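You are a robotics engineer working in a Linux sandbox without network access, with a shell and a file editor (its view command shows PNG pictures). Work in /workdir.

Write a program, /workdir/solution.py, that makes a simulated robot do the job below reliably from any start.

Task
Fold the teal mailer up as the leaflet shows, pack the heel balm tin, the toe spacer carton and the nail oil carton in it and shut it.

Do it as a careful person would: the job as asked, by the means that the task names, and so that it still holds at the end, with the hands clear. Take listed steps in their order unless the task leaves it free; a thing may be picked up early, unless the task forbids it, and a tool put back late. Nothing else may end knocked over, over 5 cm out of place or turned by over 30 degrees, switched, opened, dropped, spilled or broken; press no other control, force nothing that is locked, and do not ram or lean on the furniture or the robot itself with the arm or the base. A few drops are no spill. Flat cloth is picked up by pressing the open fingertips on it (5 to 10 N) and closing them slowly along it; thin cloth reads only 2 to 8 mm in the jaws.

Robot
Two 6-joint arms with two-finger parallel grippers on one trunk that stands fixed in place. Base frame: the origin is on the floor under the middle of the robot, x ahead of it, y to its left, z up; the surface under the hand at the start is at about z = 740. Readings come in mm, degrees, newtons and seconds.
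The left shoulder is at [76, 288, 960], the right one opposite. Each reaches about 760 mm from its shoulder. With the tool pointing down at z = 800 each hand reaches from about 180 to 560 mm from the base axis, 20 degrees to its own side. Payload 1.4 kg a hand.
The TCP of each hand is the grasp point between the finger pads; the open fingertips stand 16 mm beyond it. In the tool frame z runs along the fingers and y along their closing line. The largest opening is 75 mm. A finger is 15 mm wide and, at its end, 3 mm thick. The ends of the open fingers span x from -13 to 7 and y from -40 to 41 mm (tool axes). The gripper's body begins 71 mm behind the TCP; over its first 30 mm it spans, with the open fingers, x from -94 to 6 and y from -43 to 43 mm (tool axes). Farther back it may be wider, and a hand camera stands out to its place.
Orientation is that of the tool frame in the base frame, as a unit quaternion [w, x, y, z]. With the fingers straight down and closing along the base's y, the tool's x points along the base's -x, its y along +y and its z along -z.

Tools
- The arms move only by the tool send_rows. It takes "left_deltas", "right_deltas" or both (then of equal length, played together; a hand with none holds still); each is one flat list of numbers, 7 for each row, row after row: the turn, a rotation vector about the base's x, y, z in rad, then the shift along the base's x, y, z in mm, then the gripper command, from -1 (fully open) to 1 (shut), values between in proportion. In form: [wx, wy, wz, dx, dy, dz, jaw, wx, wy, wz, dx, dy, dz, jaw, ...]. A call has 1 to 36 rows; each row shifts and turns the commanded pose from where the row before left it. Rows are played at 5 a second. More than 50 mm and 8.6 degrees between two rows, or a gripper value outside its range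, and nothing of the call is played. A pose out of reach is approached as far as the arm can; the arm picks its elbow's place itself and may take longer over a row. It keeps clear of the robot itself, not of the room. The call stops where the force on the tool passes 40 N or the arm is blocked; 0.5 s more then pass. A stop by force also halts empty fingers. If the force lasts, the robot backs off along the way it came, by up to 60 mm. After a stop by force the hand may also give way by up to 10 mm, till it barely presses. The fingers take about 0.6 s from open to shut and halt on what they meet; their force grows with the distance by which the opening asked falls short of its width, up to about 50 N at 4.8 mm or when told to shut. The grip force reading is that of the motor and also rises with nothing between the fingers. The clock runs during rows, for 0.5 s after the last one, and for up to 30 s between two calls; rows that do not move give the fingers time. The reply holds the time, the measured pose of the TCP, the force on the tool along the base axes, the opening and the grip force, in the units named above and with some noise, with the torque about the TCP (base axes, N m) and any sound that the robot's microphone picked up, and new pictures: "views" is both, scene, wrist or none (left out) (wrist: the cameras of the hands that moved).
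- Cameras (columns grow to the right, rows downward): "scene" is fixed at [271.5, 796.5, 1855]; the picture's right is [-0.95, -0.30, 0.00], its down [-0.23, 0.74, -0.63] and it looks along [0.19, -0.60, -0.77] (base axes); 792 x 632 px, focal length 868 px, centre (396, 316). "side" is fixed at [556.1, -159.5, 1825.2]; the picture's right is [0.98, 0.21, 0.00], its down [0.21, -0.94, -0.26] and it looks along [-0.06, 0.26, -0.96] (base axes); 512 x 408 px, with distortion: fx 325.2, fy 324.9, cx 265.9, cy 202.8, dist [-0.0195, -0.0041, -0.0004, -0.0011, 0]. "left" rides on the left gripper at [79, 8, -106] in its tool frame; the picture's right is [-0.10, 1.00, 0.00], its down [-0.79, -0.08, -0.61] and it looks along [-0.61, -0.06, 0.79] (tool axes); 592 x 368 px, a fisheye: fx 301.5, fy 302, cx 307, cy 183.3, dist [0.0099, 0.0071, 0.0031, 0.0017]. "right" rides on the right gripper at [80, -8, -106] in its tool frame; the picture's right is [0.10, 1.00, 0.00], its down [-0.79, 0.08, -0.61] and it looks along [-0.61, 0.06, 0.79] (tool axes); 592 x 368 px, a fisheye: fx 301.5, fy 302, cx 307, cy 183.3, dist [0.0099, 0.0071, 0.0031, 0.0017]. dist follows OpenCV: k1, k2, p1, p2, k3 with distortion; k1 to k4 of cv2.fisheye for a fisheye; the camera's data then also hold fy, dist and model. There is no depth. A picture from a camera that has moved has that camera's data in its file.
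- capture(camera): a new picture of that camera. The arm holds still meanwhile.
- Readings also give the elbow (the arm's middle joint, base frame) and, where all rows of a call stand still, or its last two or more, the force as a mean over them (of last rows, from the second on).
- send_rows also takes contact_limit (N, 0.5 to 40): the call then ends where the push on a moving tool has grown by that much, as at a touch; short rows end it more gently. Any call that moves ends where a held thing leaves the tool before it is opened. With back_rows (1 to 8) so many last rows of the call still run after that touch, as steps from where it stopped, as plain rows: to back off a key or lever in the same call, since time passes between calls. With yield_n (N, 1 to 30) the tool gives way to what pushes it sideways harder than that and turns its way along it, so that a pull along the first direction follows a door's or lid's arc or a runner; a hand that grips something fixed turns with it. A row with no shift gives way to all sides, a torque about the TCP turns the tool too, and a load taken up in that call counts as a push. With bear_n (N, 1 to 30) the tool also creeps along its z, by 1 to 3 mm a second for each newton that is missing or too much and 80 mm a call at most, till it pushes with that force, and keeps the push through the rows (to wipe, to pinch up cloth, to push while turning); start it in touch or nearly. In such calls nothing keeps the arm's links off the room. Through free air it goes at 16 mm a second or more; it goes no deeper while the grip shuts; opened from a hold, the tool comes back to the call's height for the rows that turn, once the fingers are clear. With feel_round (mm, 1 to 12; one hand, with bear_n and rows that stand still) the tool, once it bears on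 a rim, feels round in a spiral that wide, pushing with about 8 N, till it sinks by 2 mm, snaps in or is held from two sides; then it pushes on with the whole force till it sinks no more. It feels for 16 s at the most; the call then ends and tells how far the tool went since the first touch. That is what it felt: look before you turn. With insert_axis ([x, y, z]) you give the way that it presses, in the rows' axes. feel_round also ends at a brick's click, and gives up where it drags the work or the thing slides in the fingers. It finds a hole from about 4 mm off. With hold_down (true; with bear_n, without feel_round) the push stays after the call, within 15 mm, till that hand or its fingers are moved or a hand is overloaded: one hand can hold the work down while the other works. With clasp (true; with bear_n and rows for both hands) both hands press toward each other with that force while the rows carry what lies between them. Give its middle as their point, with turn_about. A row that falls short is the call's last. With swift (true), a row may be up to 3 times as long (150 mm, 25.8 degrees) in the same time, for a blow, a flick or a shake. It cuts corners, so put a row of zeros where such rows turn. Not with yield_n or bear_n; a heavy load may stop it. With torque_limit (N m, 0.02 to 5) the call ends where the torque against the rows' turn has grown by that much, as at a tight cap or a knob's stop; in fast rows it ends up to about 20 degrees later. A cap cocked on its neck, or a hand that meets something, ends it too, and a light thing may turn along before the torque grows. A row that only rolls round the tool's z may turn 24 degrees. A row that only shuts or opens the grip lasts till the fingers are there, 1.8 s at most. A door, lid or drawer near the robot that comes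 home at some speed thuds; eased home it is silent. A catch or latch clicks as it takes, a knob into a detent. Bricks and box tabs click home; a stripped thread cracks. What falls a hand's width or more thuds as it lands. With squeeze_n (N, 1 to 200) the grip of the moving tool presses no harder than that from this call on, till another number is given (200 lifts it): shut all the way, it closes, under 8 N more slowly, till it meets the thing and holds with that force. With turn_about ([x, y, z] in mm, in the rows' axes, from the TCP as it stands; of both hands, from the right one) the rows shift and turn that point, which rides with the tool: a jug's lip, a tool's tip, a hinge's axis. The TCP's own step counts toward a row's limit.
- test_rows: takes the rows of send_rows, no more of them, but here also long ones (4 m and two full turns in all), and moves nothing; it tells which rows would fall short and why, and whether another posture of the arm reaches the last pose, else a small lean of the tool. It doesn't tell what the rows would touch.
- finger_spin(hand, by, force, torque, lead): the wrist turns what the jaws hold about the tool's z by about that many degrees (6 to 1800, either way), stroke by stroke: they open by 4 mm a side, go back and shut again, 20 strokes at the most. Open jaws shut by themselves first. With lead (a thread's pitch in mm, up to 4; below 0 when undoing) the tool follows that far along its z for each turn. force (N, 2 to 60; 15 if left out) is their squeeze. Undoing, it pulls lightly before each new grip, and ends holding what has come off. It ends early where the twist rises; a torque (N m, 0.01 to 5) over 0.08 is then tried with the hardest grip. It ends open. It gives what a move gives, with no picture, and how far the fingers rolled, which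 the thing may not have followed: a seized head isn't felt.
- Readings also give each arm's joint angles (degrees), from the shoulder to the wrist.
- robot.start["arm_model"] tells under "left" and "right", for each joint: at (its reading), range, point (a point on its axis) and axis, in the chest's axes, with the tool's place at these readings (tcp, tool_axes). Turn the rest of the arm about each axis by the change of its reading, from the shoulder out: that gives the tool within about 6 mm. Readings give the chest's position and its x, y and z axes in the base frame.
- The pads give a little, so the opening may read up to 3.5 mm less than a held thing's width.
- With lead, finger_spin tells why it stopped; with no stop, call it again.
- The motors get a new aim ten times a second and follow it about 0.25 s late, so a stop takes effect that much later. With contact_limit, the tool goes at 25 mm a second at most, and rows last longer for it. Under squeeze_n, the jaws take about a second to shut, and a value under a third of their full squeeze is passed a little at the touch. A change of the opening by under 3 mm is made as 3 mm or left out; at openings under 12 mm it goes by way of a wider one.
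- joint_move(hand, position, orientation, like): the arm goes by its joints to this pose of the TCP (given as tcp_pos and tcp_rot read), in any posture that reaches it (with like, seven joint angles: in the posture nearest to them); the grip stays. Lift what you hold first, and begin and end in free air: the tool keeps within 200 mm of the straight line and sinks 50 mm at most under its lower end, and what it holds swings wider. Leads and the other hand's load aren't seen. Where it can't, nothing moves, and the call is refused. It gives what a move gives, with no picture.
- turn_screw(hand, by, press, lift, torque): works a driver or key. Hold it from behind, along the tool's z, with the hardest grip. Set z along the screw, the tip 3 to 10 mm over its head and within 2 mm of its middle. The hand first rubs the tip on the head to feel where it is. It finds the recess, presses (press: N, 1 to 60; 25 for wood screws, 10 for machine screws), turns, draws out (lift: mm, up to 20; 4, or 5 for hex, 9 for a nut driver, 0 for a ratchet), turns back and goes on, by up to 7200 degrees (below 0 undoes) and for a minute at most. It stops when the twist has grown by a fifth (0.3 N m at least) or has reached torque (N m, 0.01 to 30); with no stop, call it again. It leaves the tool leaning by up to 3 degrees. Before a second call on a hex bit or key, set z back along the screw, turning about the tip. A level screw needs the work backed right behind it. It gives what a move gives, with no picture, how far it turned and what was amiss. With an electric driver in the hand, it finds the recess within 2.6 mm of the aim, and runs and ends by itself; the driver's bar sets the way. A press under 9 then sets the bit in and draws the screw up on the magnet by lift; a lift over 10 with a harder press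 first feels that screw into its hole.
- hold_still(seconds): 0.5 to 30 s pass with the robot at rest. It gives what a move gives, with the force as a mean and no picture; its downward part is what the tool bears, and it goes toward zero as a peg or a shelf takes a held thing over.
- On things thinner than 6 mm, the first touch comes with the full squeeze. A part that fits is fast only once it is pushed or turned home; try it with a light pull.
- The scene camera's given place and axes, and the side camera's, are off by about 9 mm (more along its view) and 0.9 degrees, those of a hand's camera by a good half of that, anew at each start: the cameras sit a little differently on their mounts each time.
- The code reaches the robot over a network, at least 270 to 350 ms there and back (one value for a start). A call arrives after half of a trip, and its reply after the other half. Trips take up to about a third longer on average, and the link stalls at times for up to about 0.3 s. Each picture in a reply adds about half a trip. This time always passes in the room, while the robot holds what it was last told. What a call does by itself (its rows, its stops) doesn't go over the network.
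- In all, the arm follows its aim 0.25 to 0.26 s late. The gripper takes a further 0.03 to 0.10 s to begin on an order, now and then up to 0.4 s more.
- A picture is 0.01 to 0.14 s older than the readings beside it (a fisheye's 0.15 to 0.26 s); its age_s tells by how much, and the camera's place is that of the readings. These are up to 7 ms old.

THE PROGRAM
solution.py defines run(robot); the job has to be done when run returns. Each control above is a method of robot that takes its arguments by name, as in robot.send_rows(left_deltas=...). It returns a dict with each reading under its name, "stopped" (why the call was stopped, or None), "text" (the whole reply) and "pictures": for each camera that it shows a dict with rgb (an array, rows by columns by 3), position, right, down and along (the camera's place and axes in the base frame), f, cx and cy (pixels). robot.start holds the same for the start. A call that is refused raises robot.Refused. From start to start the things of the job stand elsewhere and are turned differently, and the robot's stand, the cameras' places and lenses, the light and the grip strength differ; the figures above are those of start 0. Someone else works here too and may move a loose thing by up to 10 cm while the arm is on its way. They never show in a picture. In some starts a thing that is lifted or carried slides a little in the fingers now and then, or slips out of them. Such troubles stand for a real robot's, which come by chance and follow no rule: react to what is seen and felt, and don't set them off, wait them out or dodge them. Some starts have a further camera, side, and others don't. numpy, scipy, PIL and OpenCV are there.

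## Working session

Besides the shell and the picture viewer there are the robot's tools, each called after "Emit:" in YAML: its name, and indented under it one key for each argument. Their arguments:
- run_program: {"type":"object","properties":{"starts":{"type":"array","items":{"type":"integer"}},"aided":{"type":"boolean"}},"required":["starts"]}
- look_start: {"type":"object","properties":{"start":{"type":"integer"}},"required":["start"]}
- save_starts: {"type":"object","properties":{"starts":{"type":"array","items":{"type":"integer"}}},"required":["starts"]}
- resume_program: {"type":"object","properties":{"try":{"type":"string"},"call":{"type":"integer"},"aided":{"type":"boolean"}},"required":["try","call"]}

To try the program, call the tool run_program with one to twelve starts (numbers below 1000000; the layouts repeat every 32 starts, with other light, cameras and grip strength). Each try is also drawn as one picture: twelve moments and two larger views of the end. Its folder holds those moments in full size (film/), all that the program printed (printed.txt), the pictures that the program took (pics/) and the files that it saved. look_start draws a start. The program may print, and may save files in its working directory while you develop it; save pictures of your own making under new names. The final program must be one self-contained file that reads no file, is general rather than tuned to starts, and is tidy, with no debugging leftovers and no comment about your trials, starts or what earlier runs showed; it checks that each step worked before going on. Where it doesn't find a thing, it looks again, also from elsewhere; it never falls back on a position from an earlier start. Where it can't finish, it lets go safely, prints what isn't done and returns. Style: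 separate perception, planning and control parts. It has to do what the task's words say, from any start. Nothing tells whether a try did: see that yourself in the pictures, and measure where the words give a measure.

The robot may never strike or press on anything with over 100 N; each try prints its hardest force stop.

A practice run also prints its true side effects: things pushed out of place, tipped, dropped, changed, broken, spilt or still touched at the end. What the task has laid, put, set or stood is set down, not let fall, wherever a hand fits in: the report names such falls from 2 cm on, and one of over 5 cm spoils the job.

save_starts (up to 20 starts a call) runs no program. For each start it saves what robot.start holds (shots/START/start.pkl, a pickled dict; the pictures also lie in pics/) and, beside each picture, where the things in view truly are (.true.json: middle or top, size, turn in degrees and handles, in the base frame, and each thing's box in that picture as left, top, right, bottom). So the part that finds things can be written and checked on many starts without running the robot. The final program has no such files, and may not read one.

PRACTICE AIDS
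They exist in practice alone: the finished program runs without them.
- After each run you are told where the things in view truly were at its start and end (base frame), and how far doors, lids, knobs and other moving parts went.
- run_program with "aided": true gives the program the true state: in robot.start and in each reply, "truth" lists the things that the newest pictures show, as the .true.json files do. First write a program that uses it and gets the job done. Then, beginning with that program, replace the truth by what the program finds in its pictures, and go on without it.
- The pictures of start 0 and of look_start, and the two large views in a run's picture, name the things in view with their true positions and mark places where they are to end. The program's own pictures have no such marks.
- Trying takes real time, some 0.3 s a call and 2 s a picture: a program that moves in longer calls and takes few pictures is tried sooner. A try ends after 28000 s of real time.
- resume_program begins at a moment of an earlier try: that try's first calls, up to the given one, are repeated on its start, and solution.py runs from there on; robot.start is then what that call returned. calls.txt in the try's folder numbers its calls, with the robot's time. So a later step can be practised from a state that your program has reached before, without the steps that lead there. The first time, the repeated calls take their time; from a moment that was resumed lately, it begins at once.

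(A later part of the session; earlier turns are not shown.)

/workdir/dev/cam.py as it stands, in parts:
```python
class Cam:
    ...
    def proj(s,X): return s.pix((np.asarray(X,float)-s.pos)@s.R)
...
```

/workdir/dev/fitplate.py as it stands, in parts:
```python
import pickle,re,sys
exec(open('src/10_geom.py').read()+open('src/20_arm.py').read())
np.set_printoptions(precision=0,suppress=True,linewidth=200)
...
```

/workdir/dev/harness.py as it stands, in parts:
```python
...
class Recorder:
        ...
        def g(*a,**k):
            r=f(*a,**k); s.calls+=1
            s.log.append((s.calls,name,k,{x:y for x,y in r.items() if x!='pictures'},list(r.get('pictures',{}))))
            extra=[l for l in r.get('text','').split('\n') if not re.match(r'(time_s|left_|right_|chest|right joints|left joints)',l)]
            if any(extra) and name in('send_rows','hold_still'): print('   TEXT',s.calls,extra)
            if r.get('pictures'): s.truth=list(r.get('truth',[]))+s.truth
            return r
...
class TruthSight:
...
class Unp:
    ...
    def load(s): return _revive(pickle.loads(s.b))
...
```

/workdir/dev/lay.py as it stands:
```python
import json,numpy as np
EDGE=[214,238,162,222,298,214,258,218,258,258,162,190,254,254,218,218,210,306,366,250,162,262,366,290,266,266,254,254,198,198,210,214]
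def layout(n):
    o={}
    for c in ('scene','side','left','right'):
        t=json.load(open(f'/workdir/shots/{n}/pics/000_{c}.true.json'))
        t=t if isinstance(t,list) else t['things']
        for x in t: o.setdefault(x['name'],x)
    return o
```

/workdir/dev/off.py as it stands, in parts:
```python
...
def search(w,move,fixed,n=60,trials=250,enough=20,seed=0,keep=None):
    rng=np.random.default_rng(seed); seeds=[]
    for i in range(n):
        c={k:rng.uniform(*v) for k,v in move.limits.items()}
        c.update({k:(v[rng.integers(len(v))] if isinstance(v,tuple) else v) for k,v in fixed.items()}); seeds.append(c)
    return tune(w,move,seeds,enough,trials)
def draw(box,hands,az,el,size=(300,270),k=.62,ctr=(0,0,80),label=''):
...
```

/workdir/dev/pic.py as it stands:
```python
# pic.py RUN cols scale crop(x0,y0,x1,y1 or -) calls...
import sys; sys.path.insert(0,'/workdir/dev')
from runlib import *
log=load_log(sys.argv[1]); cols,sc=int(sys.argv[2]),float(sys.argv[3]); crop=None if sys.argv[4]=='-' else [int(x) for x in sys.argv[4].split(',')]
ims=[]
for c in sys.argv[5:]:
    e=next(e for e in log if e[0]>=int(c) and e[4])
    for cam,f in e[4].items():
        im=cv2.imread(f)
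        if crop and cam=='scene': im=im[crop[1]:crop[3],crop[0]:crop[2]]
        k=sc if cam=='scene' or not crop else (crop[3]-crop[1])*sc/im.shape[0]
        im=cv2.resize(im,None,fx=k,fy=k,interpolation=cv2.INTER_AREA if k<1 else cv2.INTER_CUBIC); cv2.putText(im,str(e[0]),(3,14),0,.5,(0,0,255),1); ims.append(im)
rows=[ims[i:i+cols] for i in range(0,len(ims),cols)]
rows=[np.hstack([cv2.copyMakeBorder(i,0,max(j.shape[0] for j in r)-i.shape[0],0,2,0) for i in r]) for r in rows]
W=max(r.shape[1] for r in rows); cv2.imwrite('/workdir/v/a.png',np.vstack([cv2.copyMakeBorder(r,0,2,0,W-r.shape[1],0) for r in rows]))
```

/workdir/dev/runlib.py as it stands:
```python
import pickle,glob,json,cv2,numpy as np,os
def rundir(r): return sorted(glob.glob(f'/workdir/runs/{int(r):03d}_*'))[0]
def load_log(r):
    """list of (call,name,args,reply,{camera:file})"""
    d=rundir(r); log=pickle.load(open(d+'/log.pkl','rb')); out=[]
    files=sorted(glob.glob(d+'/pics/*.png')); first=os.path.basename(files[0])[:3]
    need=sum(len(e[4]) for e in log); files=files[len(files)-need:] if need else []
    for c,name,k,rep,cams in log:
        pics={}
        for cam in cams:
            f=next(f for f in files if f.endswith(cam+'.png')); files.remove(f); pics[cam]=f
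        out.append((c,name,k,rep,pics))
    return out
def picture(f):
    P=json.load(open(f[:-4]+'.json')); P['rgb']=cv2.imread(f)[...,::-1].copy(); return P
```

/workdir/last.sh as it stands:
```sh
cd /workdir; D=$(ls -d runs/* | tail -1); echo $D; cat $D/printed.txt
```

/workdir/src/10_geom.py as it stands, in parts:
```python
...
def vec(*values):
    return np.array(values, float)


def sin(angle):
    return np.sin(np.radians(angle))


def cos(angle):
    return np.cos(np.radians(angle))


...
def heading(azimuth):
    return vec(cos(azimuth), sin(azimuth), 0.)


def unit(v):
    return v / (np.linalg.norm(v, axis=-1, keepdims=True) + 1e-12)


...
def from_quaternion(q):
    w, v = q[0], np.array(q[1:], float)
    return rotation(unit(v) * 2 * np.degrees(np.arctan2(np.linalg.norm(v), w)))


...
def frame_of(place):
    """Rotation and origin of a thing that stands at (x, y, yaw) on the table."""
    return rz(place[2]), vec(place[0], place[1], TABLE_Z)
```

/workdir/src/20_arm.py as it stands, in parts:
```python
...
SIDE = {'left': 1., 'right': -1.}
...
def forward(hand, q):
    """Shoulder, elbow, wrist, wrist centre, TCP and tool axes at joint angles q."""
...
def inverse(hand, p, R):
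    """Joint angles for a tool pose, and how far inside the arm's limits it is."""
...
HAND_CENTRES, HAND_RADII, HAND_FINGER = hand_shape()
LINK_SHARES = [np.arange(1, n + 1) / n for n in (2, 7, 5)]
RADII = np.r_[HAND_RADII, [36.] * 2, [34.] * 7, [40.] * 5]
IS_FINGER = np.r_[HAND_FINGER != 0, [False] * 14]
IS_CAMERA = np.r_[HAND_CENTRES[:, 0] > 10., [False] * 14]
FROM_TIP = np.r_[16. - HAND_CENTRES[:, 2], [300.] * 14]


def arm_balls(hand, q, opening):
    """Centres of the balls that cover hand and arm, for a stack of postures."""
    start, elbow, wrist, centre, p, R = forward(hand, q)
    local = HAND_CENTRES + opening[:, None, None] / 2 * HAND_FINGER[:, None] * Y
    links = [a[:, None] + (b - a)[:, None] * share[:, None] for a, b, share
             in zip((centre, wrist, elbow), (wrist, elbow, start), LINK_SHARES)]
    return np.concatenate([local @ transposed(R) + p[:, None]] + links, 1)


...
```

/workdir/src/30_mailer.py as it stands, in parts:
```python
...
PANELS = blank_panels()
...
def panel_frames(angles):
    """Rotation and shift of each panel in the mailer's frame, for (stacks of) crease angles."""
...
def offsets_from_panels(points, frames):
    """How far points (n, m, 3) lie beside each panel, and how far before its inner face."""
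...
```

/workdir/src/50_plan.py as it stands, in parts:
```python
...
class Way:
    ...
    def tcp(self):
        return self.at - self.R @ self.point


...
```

```bash
cd /workdir && sh last.sh | cut -c1-150 | sed -n '2,200p' | grep -v "travel" | head -88 | sed 's/was \[.*\]//' | cut -c1-125; python3 dev/pic.py 038 3 1.0 330,200,620,500 455 456 457 463 464 465 472 473 474
```

```text
== pack from call 294 room 14 (0.0s) {'lean': 38, 'tilt': 0, 'skew': 0, 'u': -6, 'shift': 1, 'swing': 0, 'end_lean': -4, 'end
   [297] look: place [400.3  85.    4. ]  LO=90 LT=82 LI=97 RFE=90 RBE=90 RO=90 RT=79 RI=101 tilt 0
298 move r at [  97.6 -377.7   10. ] short [ 5.2 -2.   2.7] F [-1.6 -0.5  5. ] w 71.5
299 move r at [  97.6 -377.7   10. ] short [ 2.9 -2.8  3.4] F [ 0.8 -0.7  2.7] w 41.4
300 move r at [  97.6 -377.7   70. ] short [-0.2 -3.3 -0.5] F [ 0.5 -0.8 -2.3] w 41.4
   [303] look: place [400.3  84.9   4.4]  fr=89 ba=90 LT=82 LI=97 RFE=90 RO=90 RT=79 RI=101 tilt 0
304 move r at [-6.  -4.   4.8] short [ 0.3 -2.3 -2. ] F [-1.6 -1.7  5.3] w 41.4
305 move r at [-6.  -4.  97.8] short [-1.9 -2.7  2.6] F [-0.6 -0.3 -2.5] w 50.4
   items [('heel', [579.0, -226.0, 756.0], 132.0, 0), ('toe ', [408.0, 78.0, 751.0], -173.0, 0), ('nail', [473.0, -340.0, 757
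== pack from call 307 room 9 (1.1s) {'lean': 43, 'tilt': -2, 'skew': 5, 'u': -4, 'shift': -1, 'swing': 0, 'end_lean': -9, 'en
   [310] look: place [400.3  85.    4. ]  LO=90 LT=82 LI=97 RFE=90 RO=90 RT=79 RI=101 tilt 0
   [316] look: place [400.4  85.2   4.2]  fr=89 ba=90 LO=90 LT=82 LI=97 RO=90 RT=79 RI=101 tilt 0
   items [('heel', [579.0, -225.0, 756.0], 132.0, 0), ('toe ', [408.0, 77.0, 751.0], -173.0, 0), ('nail', [407.0, 129.0, 752.
== pack from call 320 room 7 (0.5s) {'lean': 14, 'tilt': 4, 'skew': 7, 'u': -6, 'shift': 1, 'swing': 2, 'end_lean': 9, 'end_t
   [323] look: place [401.  85.   4.]  LO=90 LT=82 LI=97 RFE=90 RO=90 RT=79 RI=101 tilt 0
   [329] look: place [400.8  84.7   4.4]  fr=89 ba=90 LT=82 LI=97 RFE=90 RO=90 RT=79 RI=101 tilt 0
   TEXT 330 ['the right forearm leant on something, up to 13 N']
   items [('heel', [405.0, 16.0, 752.0], 130.0, 0), ('toe ', [410.0, 76.0, 751.0], -173.0, 0), ('nail', [408.0, 128.0, 752.0]
   [336] look: place [400.3  82.1   4.6]  fr=89 ba=89 LFE=90 LBE=90 LO=90 LT=82 LI=97 tilt 0
== fold_wing from call 336 room 20 (0.0s) {'lean': 54, 'along': 52, 'first_u': 3, 'first_v': 33, 'first_camera': 220, 'last_u
   [339] look: place [400.3  81.7   5. ]  ba=89 LT=82 RFE=90 RBE=90 RO=90 RT=79 RI=101 tilt 0
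340 move r at [ 68.2 -52.  213.8] short [ 1.6 -0.6  3.2] F [-2.1 -1.2 -0.3] w 2.2
     [343] true [400.9  81.7   5. ] li=-2 LW=1 RW=0 tu=0 tilt 0 | plan li=-1 tu=-1 LW=1 RW=0
344 move r at [ 65.6 -52.  213.9] short [ 0.7 -0.3  2.6] F [5.1 0.6 7.4] w 2.2
     [347] true [400.9  82.1   5. ] li=-1 LW=1 RW=0 tu=1 tilt 0 | plan li=0 tu=0 LW=1 RW=0
   [350] look: place [400.6  82.3   5. ]  ba=89 LO=90 LT=82 LI=97 RBE=90 RT=79 RI=101 tilt 0
351 move l at [ 57.7  51.2 136.1] short [ 1.6  1.5 -1.9] F [-1.2  0.8  1.6] w 0.0
     [354] true [398.3  80.9   6.1] li=-1 LW=172 RW=0 tu=1 tilt 0 | plan li=-1 tu=1 LW=172 RW=0
355 move l at [ 10.3 115.3 178.1] short [ 2.1  1.9 -0.2] F [ 0.3 -0.4 -1.5] w 0.0
     [358] true [398.9  81.4   6. ] li=-1 LW=95 RW=0 tu=1 tilt 0 | plan li=-1 tu=1 LW=92 RW=0
360 move r at [ 65.2 -52.6 213.9] short [ 2.3 -1.4 -0.7] F [-1.2 -0.7 -1.3] w 40.0
     [363] true [398.9  81.4   5.8] li=-1 LW=95 RW=0 tu=1 tilt 0 | plan li=-1 tu=1 LW=92 RW=0
364 move r at [  65.9 -102.7  250.3] short [-0.1  0.8  3.9] F [-1.9  0.8 -2.3] w 40.0
     [367] true [398.9  81.4   5.8] li=-1 LW=95 RW=0 tu=1 tilt 0 | plan li=-1 tu=1 LW=92 RW=0
== fold_wing from call 368 room 17 (0.0s) {'lean': 48, 'along': 53, 'first_u': -1, 'first_v': 46, 'first_camera': 144, 'last_
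   [371] look: place [399.   81.4   6.1]  fr=89 ba=89 LFE=90 LO=90 LT=82 LI=97 LW=95 RT=79 tilt 0
372 move l at [ 66.1  53.  213.8] short [3.7 2.  2.3] F [0.4 0.9 0.5] w 2.2
     [375] true [398.1  81.2   6.3] li=1 LW=95 RW=0 tu=-0 tilt 0 | plan li=-1 tu=1 LW=95 RW=0
376 move l at [ 63.7  53.  213.9] short [2.1 1.4 2.6] F [2.3 1.1 5.9] w 2.2
     [379] true [398.1  81.2   6.3] li=1 LW=95 RW=0 tu=-1 tilt 0 | plan li=0 tu=0 LW=95 RW=0
   [383] look: place [398.  81.   6.]  ba=90 LBE=90 LT=82 LI=97 LW=95 RBE=90 RO=90 RT=79 RI=101 tilt 0
384 move r at [ 54.6 -51.2 135.9] short [-3.6  3.6  4.8] F [-1.  -1.4  1.7] w 0.0
     [387] true [399.   80.1   6.6] li=0 LW=95 RW=172 tu=-0 tilt 0 | plan li=1 tu=-1 LW=95 RW=172
388 move r at [   6.6 -132.5  167.9] short [-2.   1.3  2.1] F [ 2.2  0.5 -0.8] w 0.0
     [391] true [398.7  80.2   6.9] li=0 LW=95 RW=95 tu=-0 tilt 0 | plan li=1 tu=-1 LW=95 RW=92
393 move l at [ 64.6  53.4 213.9] short [4.2 4.5 1.4] F [0.4 1.1 0. ] w 40.0
     [396] true [398.8  80.2   6.9] li=0 LW=95 RW=95 tu=-0 tilt 0 | plan li=1 tu=-1 LW=95 RW=92
397 move l at [ 65.   99.5 255.4] short [ 1.   0.9 -0.3] F [-5.6 -2.1 -1.4] w 40.0
     [400] true [398.8  80.2   6.9] li=0 LW=95 RW=95 tu=-0 tilt 0 | plan li=1 tu=-1 LW=95 RW=92
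== fold_tuck from call 401 room 12 (0.0s) {'lean': 50, 'along': -17, 'lid': -22, 'side': -1, 'camera': -1, 'angle': 115}
   [404] look: place [398.8  79.9   7. ]  ba=90 LT=82 LW=95 RFE=90 RBE=90 RO=90 RT=79 RI=101 RW=95 tilt 0
405 move r at [ 61.4  17.  213.9] short [ 3.1 -3.   1.7] F [0.5 0.7 0.9] w 2.2
     [408] true [398.8  79.8   7. ] li=-0 LW=95 RW=95 tu=0 tilt 0 | plan li=0 tu=-0 LW=95 RW=95
409 move r at [ 61.9  17.  213.9] short [ 2.7 -2.8  2.5] F [ 0.3 -0.4  7.8] w 2.2
     [412] true [398.8  79.8   7. ] li=-0 LW=95 RW=95 tu=1 tilt 0 | plan li=0 tu=0 LW=95 RW=95
413 move r at [ 76.5  17.  173.6] short [ 5.7 -2.7 -0.7] F [-0.1 -0.8  8.1] w 2.2
     [416] true [401.   78.8   8.3] li=3 LW=95 RW=95 tu=106 tilt 14 | plan li=-22 tu=115 LW=95 RW=95
417 move r at [ 35.7  17.  198.7] short [-0.1 -4.8 -0.7] F [ 0.2 -0.7  4.3] w 2.2
     [420] true [398.   78.7   7.9] li=-1 LW=95 RW=95 tu=64 tilt 0 | plan li=-0 tu=60 LW=95 RW=95
421 move r at [ 35.7  17.  198.7] short [ 2.7 -3.2  2.9] F [ 0.6 -0.3 -2.6] w 40.3
     [424] true [398.   78.7   7.9] li=0 LW=95 RW=95 tu=58 tilt 0 | plan li=-0 tu=60 LW=95 RW=95
425 move r at [  1.1 -30.5 218.4] short [-1.7 -1.7 -1.5] F [ 2.8  4.  -1.2] w 40.3
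     [428] true [398.   78.5   7.8] li=0 LW=95 RW=95 tu=58 tilt 0 | plan li=-0 tu=60 LW=95 RW=95
   [431] look: place [398.   78.7   7.9]  fr=90 ba=90 LFE=90 LBE=90 LO=90 LT=82 LI=97 LW=95 RFE=90 RT=79 tu=58 tilt 0
== shut_lid from call 431 room 13 (0.0s) {'lean': 22, 'along': 22, 'first_tilt': 40, 'stop_u': 13, 'stop_v': 48, 'stop_camera
   [434] look: place [398.   78.7   7.9]  fr=90 ba=90 LFE=90 LO=90 LT=82 LI=97 LW=95 RT=79 RI=101 RW=95 tu=58 tilt 0
435 move r at [-49.1  22.  128.6] short [ -9.1  -5.6 -13.9] F [0.8 0.7 4.8] w 34.1
     [438] true [398.   78.7   7.9] li=38 LW=95 RW=95 tu=94 tilt 0 | plan li=46 tu=84 LW=95 RW=95
   [441] look: place [398.   78.7   7.9]  fr=90 ba=91 li=38 LO=90 LT=82 LI=97 LW=95 RT=79 RI=101 RW=95 tu=94 tilt 0
442 move l at [63.9 22.  49.9] short [1.3 1.  3.1] F [ 6.5 -0.7 -2.4] w 0.0
     [445] true [398.   78.7   7.9] li=38 LW=95 RW=95 tu=93 tilt 0 | plan li=38 tu=94 LW=95 RW=95
446 move r at [-44.7  22.   95.6] short [ -8.8  -2.6 -15.9] F [-3.1  0.6  5.5] w 34.8
     [449] true [398.   78.5   7.8] li=46 LW=95 RW=95 tu=128 tilt 0 | plan li=57 tu=118 LW=95 RW=95
450 move r at [-51.3  22.   71. ] short [-13.2  -0.2 -20.6] F [-4.2 -2.1  3.9] w 33.9
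     [453] true [396.   77.    8.4] li=53 LW=95 RW=95 tu=136 tilt 0 | plan li=70 tu=114 LW=95 RW=95
454 move r at [-37.7  22.   81.2] short [-3.  -0.3  1.3] F [-1.5 -2.5  3.1] w 45.5
     [457] true [392.3  77.3   9. ] li=80 LW=95 RW=95 tu=98 tilt 0 | plan li=80 tu=98 LW=95 RW=95
458 move l at [86.9 22.  79.9] short [ 2.2 -2.4  0.8] F [-8.8  0.8  0.2] w 0.0
     [461] true [392.3  77.3   9. ] li=80 LW=95 RW=95 tu=98 tilt 0 | plan li=80 tu=98 LW=95 RW=95
462 move r at [-39.1  22.   63.9] short [ -4.6   0.7 -13.9] F [-4.8 -3.6 21.5] w 48.6
     [465] true [392.3  77.3   9. ] li=80 LW=95 RW=96 tu=98 tilt 0 | plan li=90 tu=90 LW=95 RW=95
466 move r at [-46.8   7.  110.2] short [-0.9  0.8  0.2] F [ 3.5  4.1 -1.2] w 48.4
     [469] true [392.3  77.3   9. ] li=80 LW=95 RW=95 tu=97 tilt 0 | plan li=90 tu=90 LW=95 RW=95
   [474] look: place [392.4  77.2   9.1]  fr=89 ba=90 li=80 LO=90 LT=82 LI=97 LW=95 RFE=90 RO=90 RT=79 tu=97 tilt 0
calls 474 time 672.6
```

View /workdir/v/a.png

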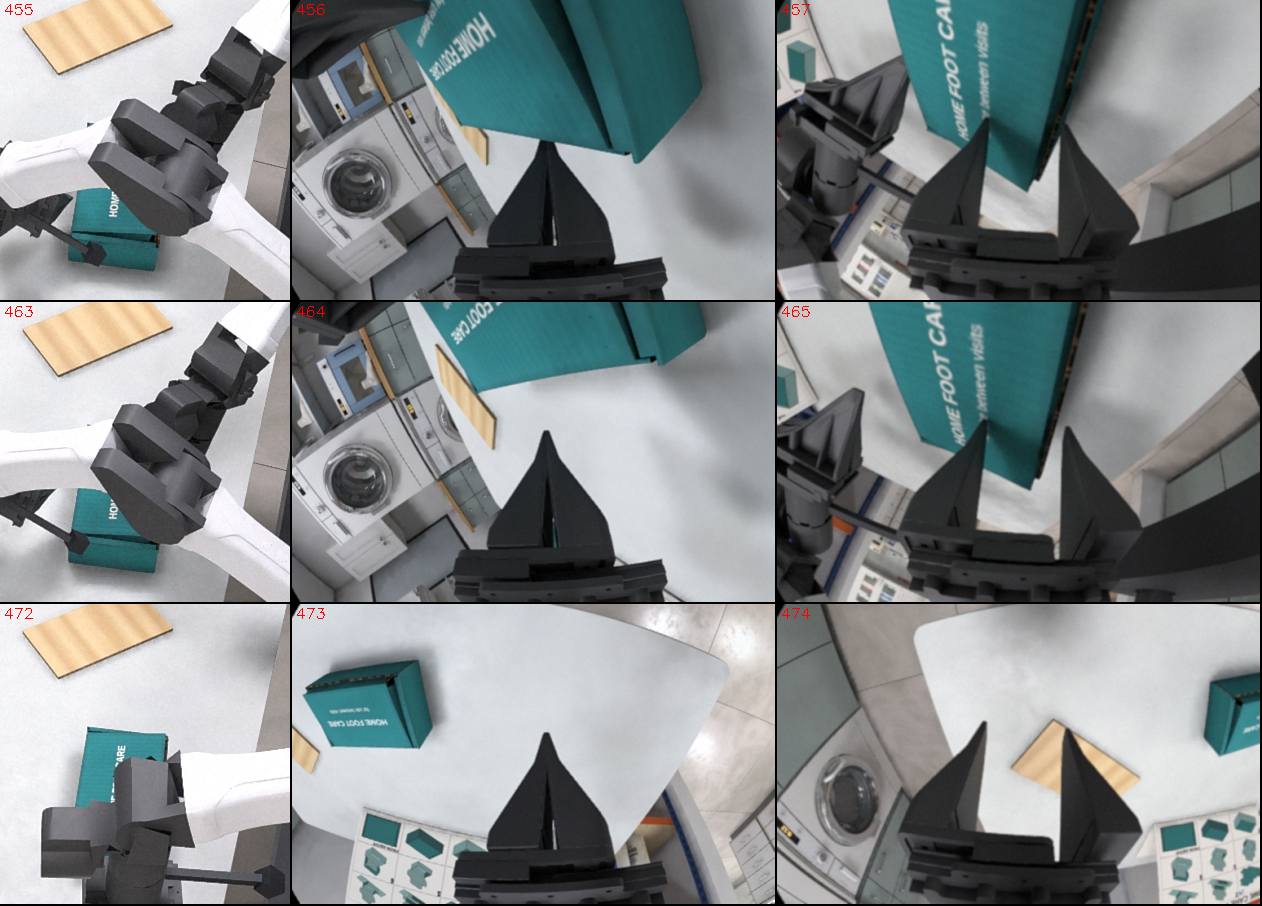

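```bash
cd /workdir && cat > /tmp/a.py <<'E'
exec(open('/workdir/dev/off.py').read())
exec(open('/workdir/dev/harness.py').read())
marks=pickle.load(open('/workdir/runs/038_start0/marks.pkl','rb'))
log={l[0]:l for l in pickle.load(open('/workdir/runs/038_start0/log.pkl','rb'))}
ims=[]
for c in (327,330,331):
    if c not in marks: continue
    d=Unp(marks[c]).load(); r=log[c][3]; box=d['box']
    q=inverse('right',vec(*r['right_tcp_pos']),from_quaternion(r['right_tcp_rot']))[0]+d['sight'].offsets['right']
    b=arm_balls('right',q[None],vec(50)); T,o=frame_of(box.place); loc=(b-o)@T
    be,bf=offsets_from_panels(loc,panel_frames(box.angles[None])); g=np.hypot(be,bf)[0]-RADII-1.4
    print(c,q,r['right_force'],r['right_width'],'at',(d['stance']['right'].at-o)@T)
    for i in np.argsort(g.min(0))[:40]:
        if not IS_FINGER[i] or g[:,i].min()<3: print('  ',i,len(RADII),loc[0,i],RADII[i],round(g[:,i].min()),PANELS[g[:,i].argmin()].name)
    *_,p,R=forward('right',q); pl,Rl=d['stance']['left'].tcp(),d['stance']['left'].R
    ims.append(np.hstack([draw(box,[(pl,Rl,20),(p,R,50)],*v,k=.8) for v in ((-90,0),(0,0),(0,89))]))
cv2.imwrite('/workdir/v/f.png',np.vstack(ims))
E
python3 /tmp/a.py; python3 dev/pic.py 038 3 1.0 330,150,700,450 328 329 332 333
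```

```text
327 [ 40.9  44.   72.   52.9  69.8 -52.4] [-3.9, -2.1, -0.8] 47.1 at [ -5.8 -55.4  98.9]
   56 92 [ 26.9 -78.7 187.8] 17.0 16 tuck
   59 92 [ 26.6 -57.5 196.7] 17.0 16 tuck
   62 92 [ 26.3 -36.3 205.6] 17.0 17 tuck
   65 92 [ 26.1 -14.1 214.8] 17.0 17 tuck
   68 92 [  0.8 -61.6 236.9] 34.0 26 tuck
   69 92 [  2.4 -71.2 259.9] 34.0 27 tuck
   70 92 [  4.  -81.2 283.9] 34.0 38 tuck
   57 92 [ -1.1 -79.7 189.3] 17.0 44 tuck
   60 92 [ -1.3 -58.4 198.2] 17.0 44 tuck
   63 92 [ -1.6 -37.2 207.1] 17.0 45 tuck
330 [ 40.6  51.5  81.1  33.9  69.5 -52.8] [1.1, 0.8, 3.6] 47.1 at [ -5.8 -55.4   5.9]
   28 92 [ 27.4 -52.2   3.5] 1.5 -1 base
   0 92 [-25.5 -53.7   4.6] 1.5 0 base
   56 92 [ 31.6 -77.7  95.1] 17.0 11 lid
   59 92 [ 31.2 -56.7 104.6] 17.0 12 lid
   62 92 [ 30.8 -35.8 114.1] 17.0 12 lid
   65 92 [ 30.4 -13.9 124. ] 17.0 12 lid
   57 92 [  3.6 -78.5  95.7] 17.0 16 right top
   58 92 [-24.4 -79.3  96.3] 17.0 16 right top
331 [ 40.4  43.9  72.3  53.   69.4 -53.1] [-0.7, 0.2, -2.1] 57.9 at [ -5.8 -55.4  98.9]
   56 92 [ 28.2 -82.5 187.1] 17.0 14 tuck
   59 92 [ 28.1 -61.3 196.1] 17.0 15 tuck
   62 92 [ 28.  -40.1 205. ] 17.0 15 tuck
   65 92 [ 27.9 -18.  214.4] 17.0 15 tuck
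   68 92 [  2.4 -65.4 236.3] 34.0 24 tuck
   69 92 [  4.  -75.1 259.3] 34.0 26 tuck
   70 92 [  5.7 -85.2 283.2] 34.0 37 tuck
   57 92 [  0.3 -83.3 188.7] 17.0 42 tuck
   60 92 [  0.2 -62.1 197.6] 17.0 43 tuck
   63 92 [  0.1 -40.9 206.6] 17.0 43 tuck
   66 92 [ -0.1 -18.8 215.9] 17.0 43 tuck
```

View /workdir/v/a.png

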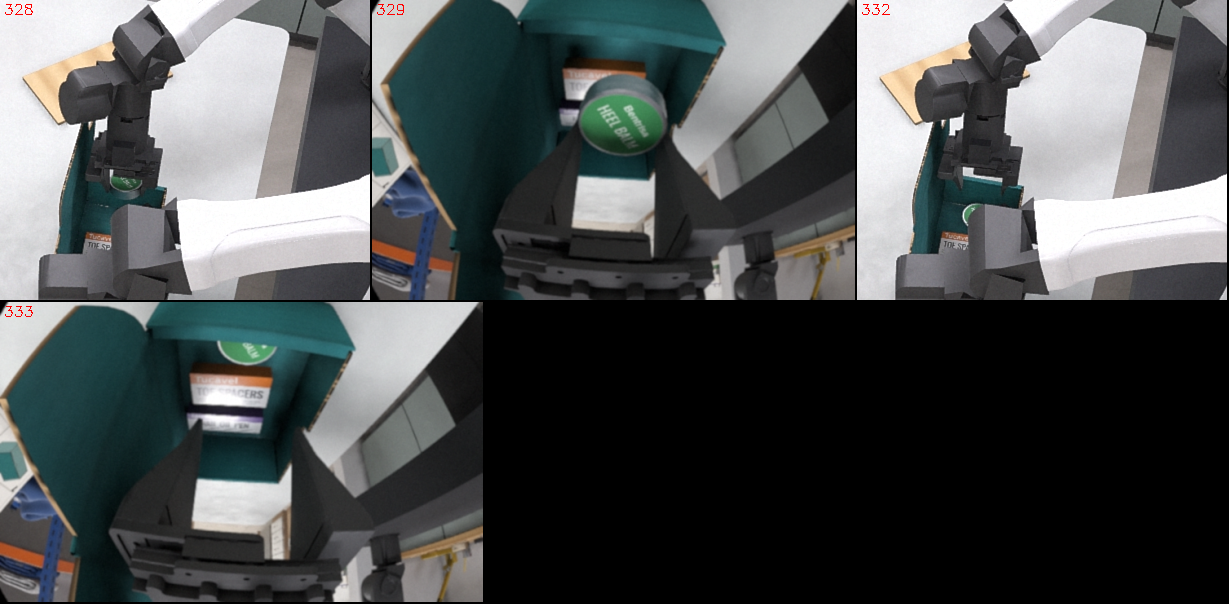

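```bash
cd /workdir && cat dev/cam.py && cat > /tmp/a.py <<'E'
exec(open('/workdir/dev/off.py').read())
exec(open('/workdir/dev/harness.py').read())
from runlib import *; from cam import Cam
log=load_log(38); off=TruthSight().offsets
ims=[]
for c in (328,472,352,414):
    e=next(e for e in log if e[0]==c); P=picture(e[4]['scene']); cam=Cam(P); im=cv2.resize(P['rgb'][...,::-1],None,fx=2,fy=2,interpolation=cv2.INTER_CUBIC)
    r=[x for x in log if x[0]<c and x[1]=='send_rows'][-1][3]
    for h in SIDE:
        q=inverse(h,vec(*r[h+'_tcp_pos']),from_quaternion(r[h+'_tcp_rot']))[0]+off[h]
        b=arm_balls(h,q[None],vec(r[h+'_width']))[0]; px=cam.proj(b); dist=(b-vec(*P['position']))@vec(*P['along'])
        for x,rr,dd,f in zip(px,RADII,dist,IS_FINGER):
            if not f: cv2.circle(im,tuple(int(v) for v in 2*x+1),int(2*P['f']*rr/dd),(0,255,255),1)
    ims.append(im[250:1150,600:1400])
cv2.imwrite('/workdir/v/a.png',cv2.resize(np.hstack(ims[:2]),None,fx=.9,fy=.9,interpolation=cv2.INTER_AREA))
cv2.imwrite('/workdir/v/b.png',cv2.resize(np.hstack(ims[2:]),None,fx=.9,fy=.9,interpolation=cv2.INTER_AREA))
E
python3 /tmp/a.py
```

```text
class Cam:
    def __init__(s,P):
        s.rgb=P['rgb']; s.pos=np.array(P['position'],float)
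        U,_,V=np.linalg.svd(np.c_[P['right'],P['down'],P['along']]); s.R=U@V
        s.f=np.array([P['f'],P.get('fy',P['f'])]); s.c=np.array([P['cx'],P['cy']]); s.model=P.get('model'); s.k=np.array(P.get('dist',np.zeros(5)))
    def pix(s,X):
        if s.model=='fisheye':
            r=np.hypot(X[...,0],X[...,1])+1e-9; t=np.arctan2(r,X[...,2]); t2=t*t; k=s.k
            n=X[...,:2]*(t*(1+t2*(k[0]+t2*(k[1]+t2*(k[2]+t2*k[3]))))/r)[...,None]
        else:
            n=X[...,:2]/X[...,2:]
            if s.model:
                k=s.k; x,y=n[...,0],n[...,1]; r2=x*x+y*y; g=1+r2*(k[0]+r2*(k[1]+r2*k[4]))
                n=np.stack([x*g+2*k[2]*x*y+k[3]*(r2+2*x*x),y*g+k[2]*(r2+2*y*y)+2*k[3]*x*y],-1)
        return n*s.f+s.c-0.5
    def proj(s,X): return s.pix((np.asarray(X,float)-s.pos)@s.R)
    def rect(s,o,ex,ey,xr,yr,k):
        a,b=np.meshgrid(np.arange(xr[0],xr[1],1/k),np.arange(yr[0],yr[1],1/k))
        uv=s.proj(np.array(o)+a[...,None]*np.array(ex)+b[...,None]*np.array(ey)).astype(np.float32)
        return cv2.remap(s.rgb,uv[...,0],uv[...,1],cv2.INTER_CUBIC)
def grid(im,xr,yr,k,st=10,lab=20):
    im=im.copy();ov=im.copy()
    for x in range(int(np.ceil(xr[0]/st))*st,xr[1],st):
        X=int((x-xr[0])*k); cv2.line(ov,(X,0),(X,im.shape[0]),(255,255,0),1)
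        if x%lab==0: cv2.putText(im,str(x),(X+1,12),0,0.38,(255,0,0),1);cv2.putText(ov,str(x),(X+1,12),0,0.38,(255,0,0),1)
    for y in range(int(np.ceil(yr[0]/st))*st,yr[1],st):
        Y=int((y-yr[0])*k); cv2.line(ov,(0,Y),(im.shape[1],Y),(255,255,0),1)
        if y%lab==0: cv2.putText(im,str(y),(1,Y-1),0,0.38,(255,0,0),1);cv2.putText(ov,str(y),(1,Y-1),0,0.38,(255,0,0),1)
    return cv2.addWeighted(im,0.75,ov,0.25,0)
def wr(n,im): cv2.imwrite(n,im[...,::-1])Traceback (most recent call last):
  File "/tmp/a.py", line 7, in <module>
    e=next(e for e in log if e[0]==c); P=picture(e[4]['scene']); cam=Cam(P); im=cv2.resize(P['rgb'][...,::-1],None,fx=2,fy=2,interpolation=cv2.INTER_CUBIC)
                                                                     ~~~^^^
  File "/workdir/dev/cam.py", line 3, in __init__
    s.rgb=P['rgb']; s.pos=np.array(P['position'],float)
                          ^^
NameError: name 'np' is not defined
```

View /workdir/v/a.png

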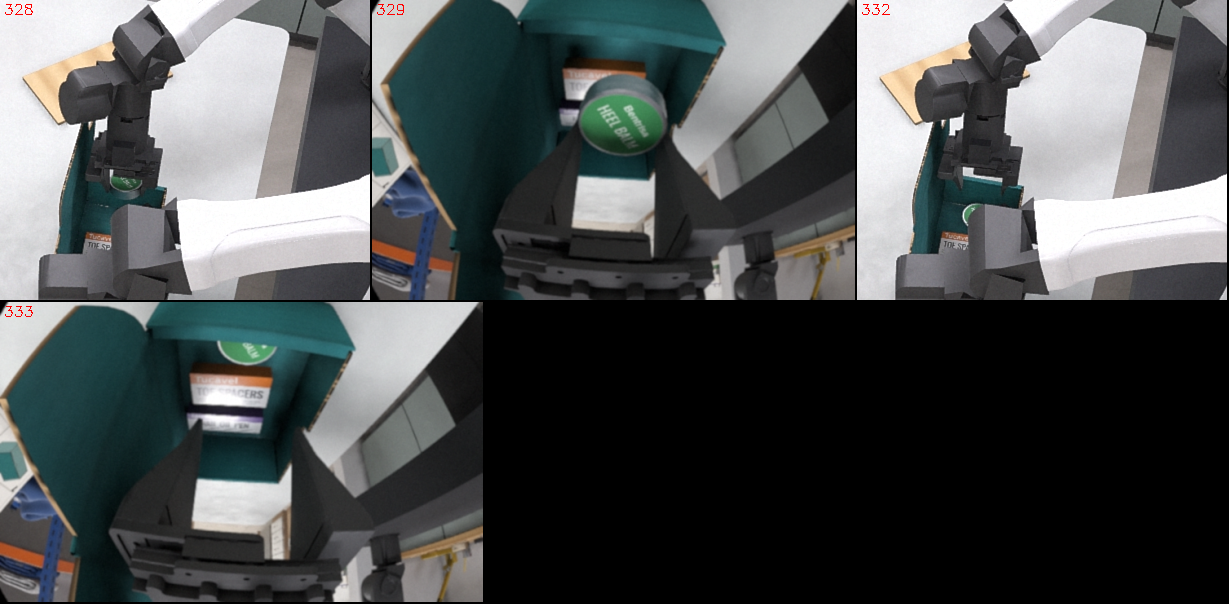

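```bash
cd /workdir && sed -i '1i import numpy as np, cv2' dev/cam.py && python3 /tmp/a.py
```

```text
(no output)
```

View /workdir/v/a.png

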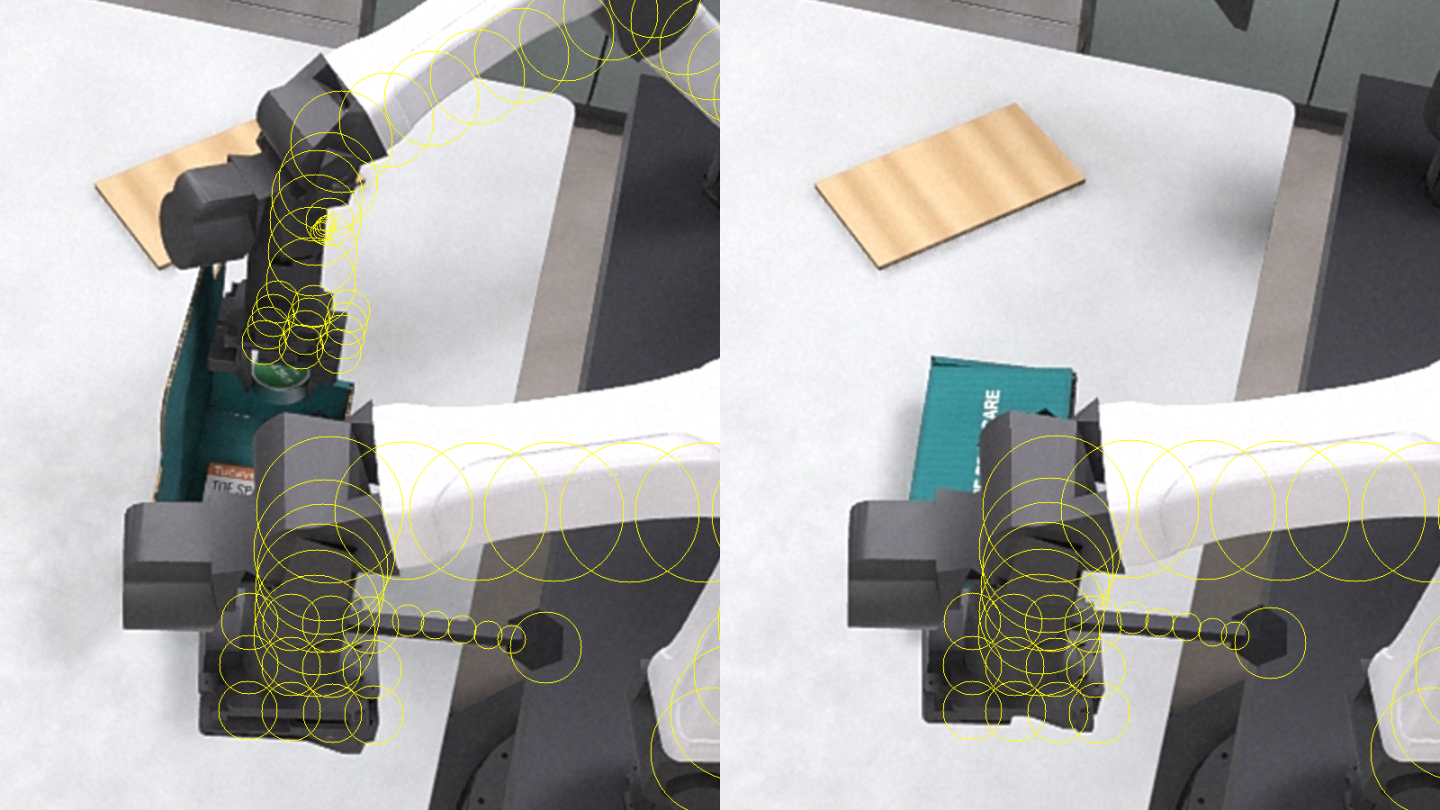

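```bash
cd /workdir && cat dev/t2.py; ls runs/027*; head -c 600 runs/027*/printed.txt
```

```text
def script(m):
    m.verbose=False; rng=np.random.default_rng(1); out=[]
    m.box=Mailer((357,34,14))
    m.park('right')
    for at,R,w in (((330,60,900),posture(0,0,-90),0.),((330,60,900),posture(0,0,90),75.),((400,40,900),posture(-30,30,0),0.),((340,30,900),posture(0,10,-20),0.)):
        m.travel('left',Way(vec(*at),R,TIP,w,False,NO_FORCE,()))
        pl,Rl=m.read_pose('left'); ql=m.read_joints('left'); bl=arm_balls('left',ql[None],vec(w))
        n=0
        while n<110:
            Rr=posture(rng.uniform(-50,50),rng.uniform(-55,15),rng.uniform(0,360))
            aim=pl+rng.normal(0,50,3); d=unit(rng.normal(0,1,3)+vec(0,-1,0))
            P=aim+d*np.arange(400,-50,-5.)[:,None]; q,mg=inverse('right',P,np.tile(Rr,(len(P),1,1)))
            b=arm_balls('right',q,np.full(len(q),75.)); g=gap_between_arms(np.tile(bl,(len(q),1,1)),b)
            if g[0]<110 or g.min()>5: continue
            i=np.argmax(g<110); j=min(np.argmax(g<5),i+33)
            if mg[i:j+1].min()<3 or gap_to_trunk(b[i:j+1]).min()<10 or P[i:j+1,2].min()<700: continue
            p0,R0=m.commanded['right']
            rows=[[*np.radians(turn_of(Rr@R0.T)),*(P[i]-p0),-1.]]+[[0,0,0,*(-5*d),-1.]]*(j-i)
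            try: t=m.robot.robot.test_rows(right_deltas=[float(x) for r in rows for x in r])['text']
            except Exception as e: t='REFUSED '+str(e)
            out.append((ql,w,q[i:j+1],g[i:j+1],t)); n+=1
            if n<2: print(t[:400])
    pickle.dump(out,open('meet.pkl','wb'))
def run(robot): dev_run(robot,script)
calls.txt
film
film.png
log.pkl
marks.pkl
meet.pkl
pics
printed.txt
solution.py
right hand would fall short: row 19, 20, 21, 22, 23, 24, 25, 26, 27, 28, 29, 30, 31, 32, 33 (row 19: the arm would meet the other arm; short by 3.0 mm and 0.0 degrees; no clear posture reaches the last pose from here; it does with the tool turned by [3.0, -15.0, 2.0] degrees about the base axes)
right hand would fall short: row 18, 19, 20, 21, 22, 23, 24, 25 (row 18: the arm would meet the other arm; short by 5.0 mm and 0.0 degrees; no clear posture reaches the last pose from here; it does with the tool turned by [20.0, 22.0, -3.0] degrees about the base axes)
every row is in reach
right hand 
```

```bash
cd /workdir && python3 - <<'E'
def sub(f,a,b):
    s=open(f).read(); assert s.count(a)==1,(f,a,s.count(a)); open(f,'w').write(s.replace(a,b))
sub('src/20_arm.py','''LINK_SHARES = [np.arange(1, n + 1) / n for n in (2, 7, 5)]
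RADII = np.r_[HAND_RADII, [36.] * 2, [34.] * 7, [40.] * 5]
IS_FINGER = np.r_[HAND_FINGER != 0, [False] * 14]
IS_CAMERA = np.r_[HAND_CENTRES[:, 0] > 10., [False] * 14]
FROM_TIP = np.r_[16. - HAND_CENTRES[:, 2], [300.] * 14]
''','''RADII = np.r_[HAND_RADII, [34., 34., 36., 42.], [40.] * 7, [40.] * 5]
IS_FINGER = np.r_[HAND_FINGER != 0, [False] * 16]
IS_CAMERA = np.r_[HAND_CENTRES[:, 0] > 10., [False] * 16]
FROM_TIP = np.r_[16. - HAND_CENTRES[:, 2], [300.] * 16]
''')
sub('src/20_arm.py','''    links = [a[:, None] + (b - a)[:, None] * share[:, None] for a, b, share
             in zip((centre, wrist, elbow), (wrist, elbow, start), LINK_SHARES)]
''','''    across = heading(90. - SIDE[hand] * q[:, 0])
    motor, above = np.cross(unit(centre - wrist), across), np.cross(unit(wrist - elbow), across)
    links = [a[:, None] + (b - a)[:, None] * np.arange(1, n + 1)[:, None] / n for a, b, n in (
        (centre, centre + 74. * motor, 2), (centre, wrist, 2),
        (wrist + 10. * above, elbow + 25. * above, 7), (elbow, start, 5))]
''')
sub('src/10_geom.py','''    return vec(cos(azimuth), sin(azimuth), 0.)''','''    return np.stack([cos(azimuth), sin(azimuth), 0. * azimuth], -1)''')
E
cat > /tmp/b.py <<'E'
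exec(open('/workdir/dev/off.py').read())
out=pickle.load(open('/workdir/runs/027_start0/meet.pkl','rb'))
def gap(a,b):
    big=(RADII>6)&~IS_CAMERA; a,b,r=a[:,big],b[:,big],RADII[big]
    return (np.linalg.norm(a[:,:,None]-b[:,None],axis=3)-r[:,None]-r).min((1,2))
hit=[];free=[]
for ql,w,q,g,t in out:
    G=gap(arm_balls('left',ql[None],vec(w)),arm_balls('right',q,np.full(len(q),75.)))
    mm=re.search(r'row (\d+): the arm would meet the other',t)
    if mm: hit.append(G[min(int(mm.group(1))-1,len(G)-1)])
    elif 'every' in t: free.append(G.min())
print(len(hit),np.percentile(hit,[0,5,25,50,75,90,95,98,100]),len(free),np.percentile(free,[0,5,25,50]))
E
python3 /tmp/b.py; python3 /tmp/a.py
```

```text
146 [-20.2 -12.7  -4.8   0.5   5.5  20.7  53.5  63.7  77.5] 285 [-10.2  -0.6   2.8   6.6]
```

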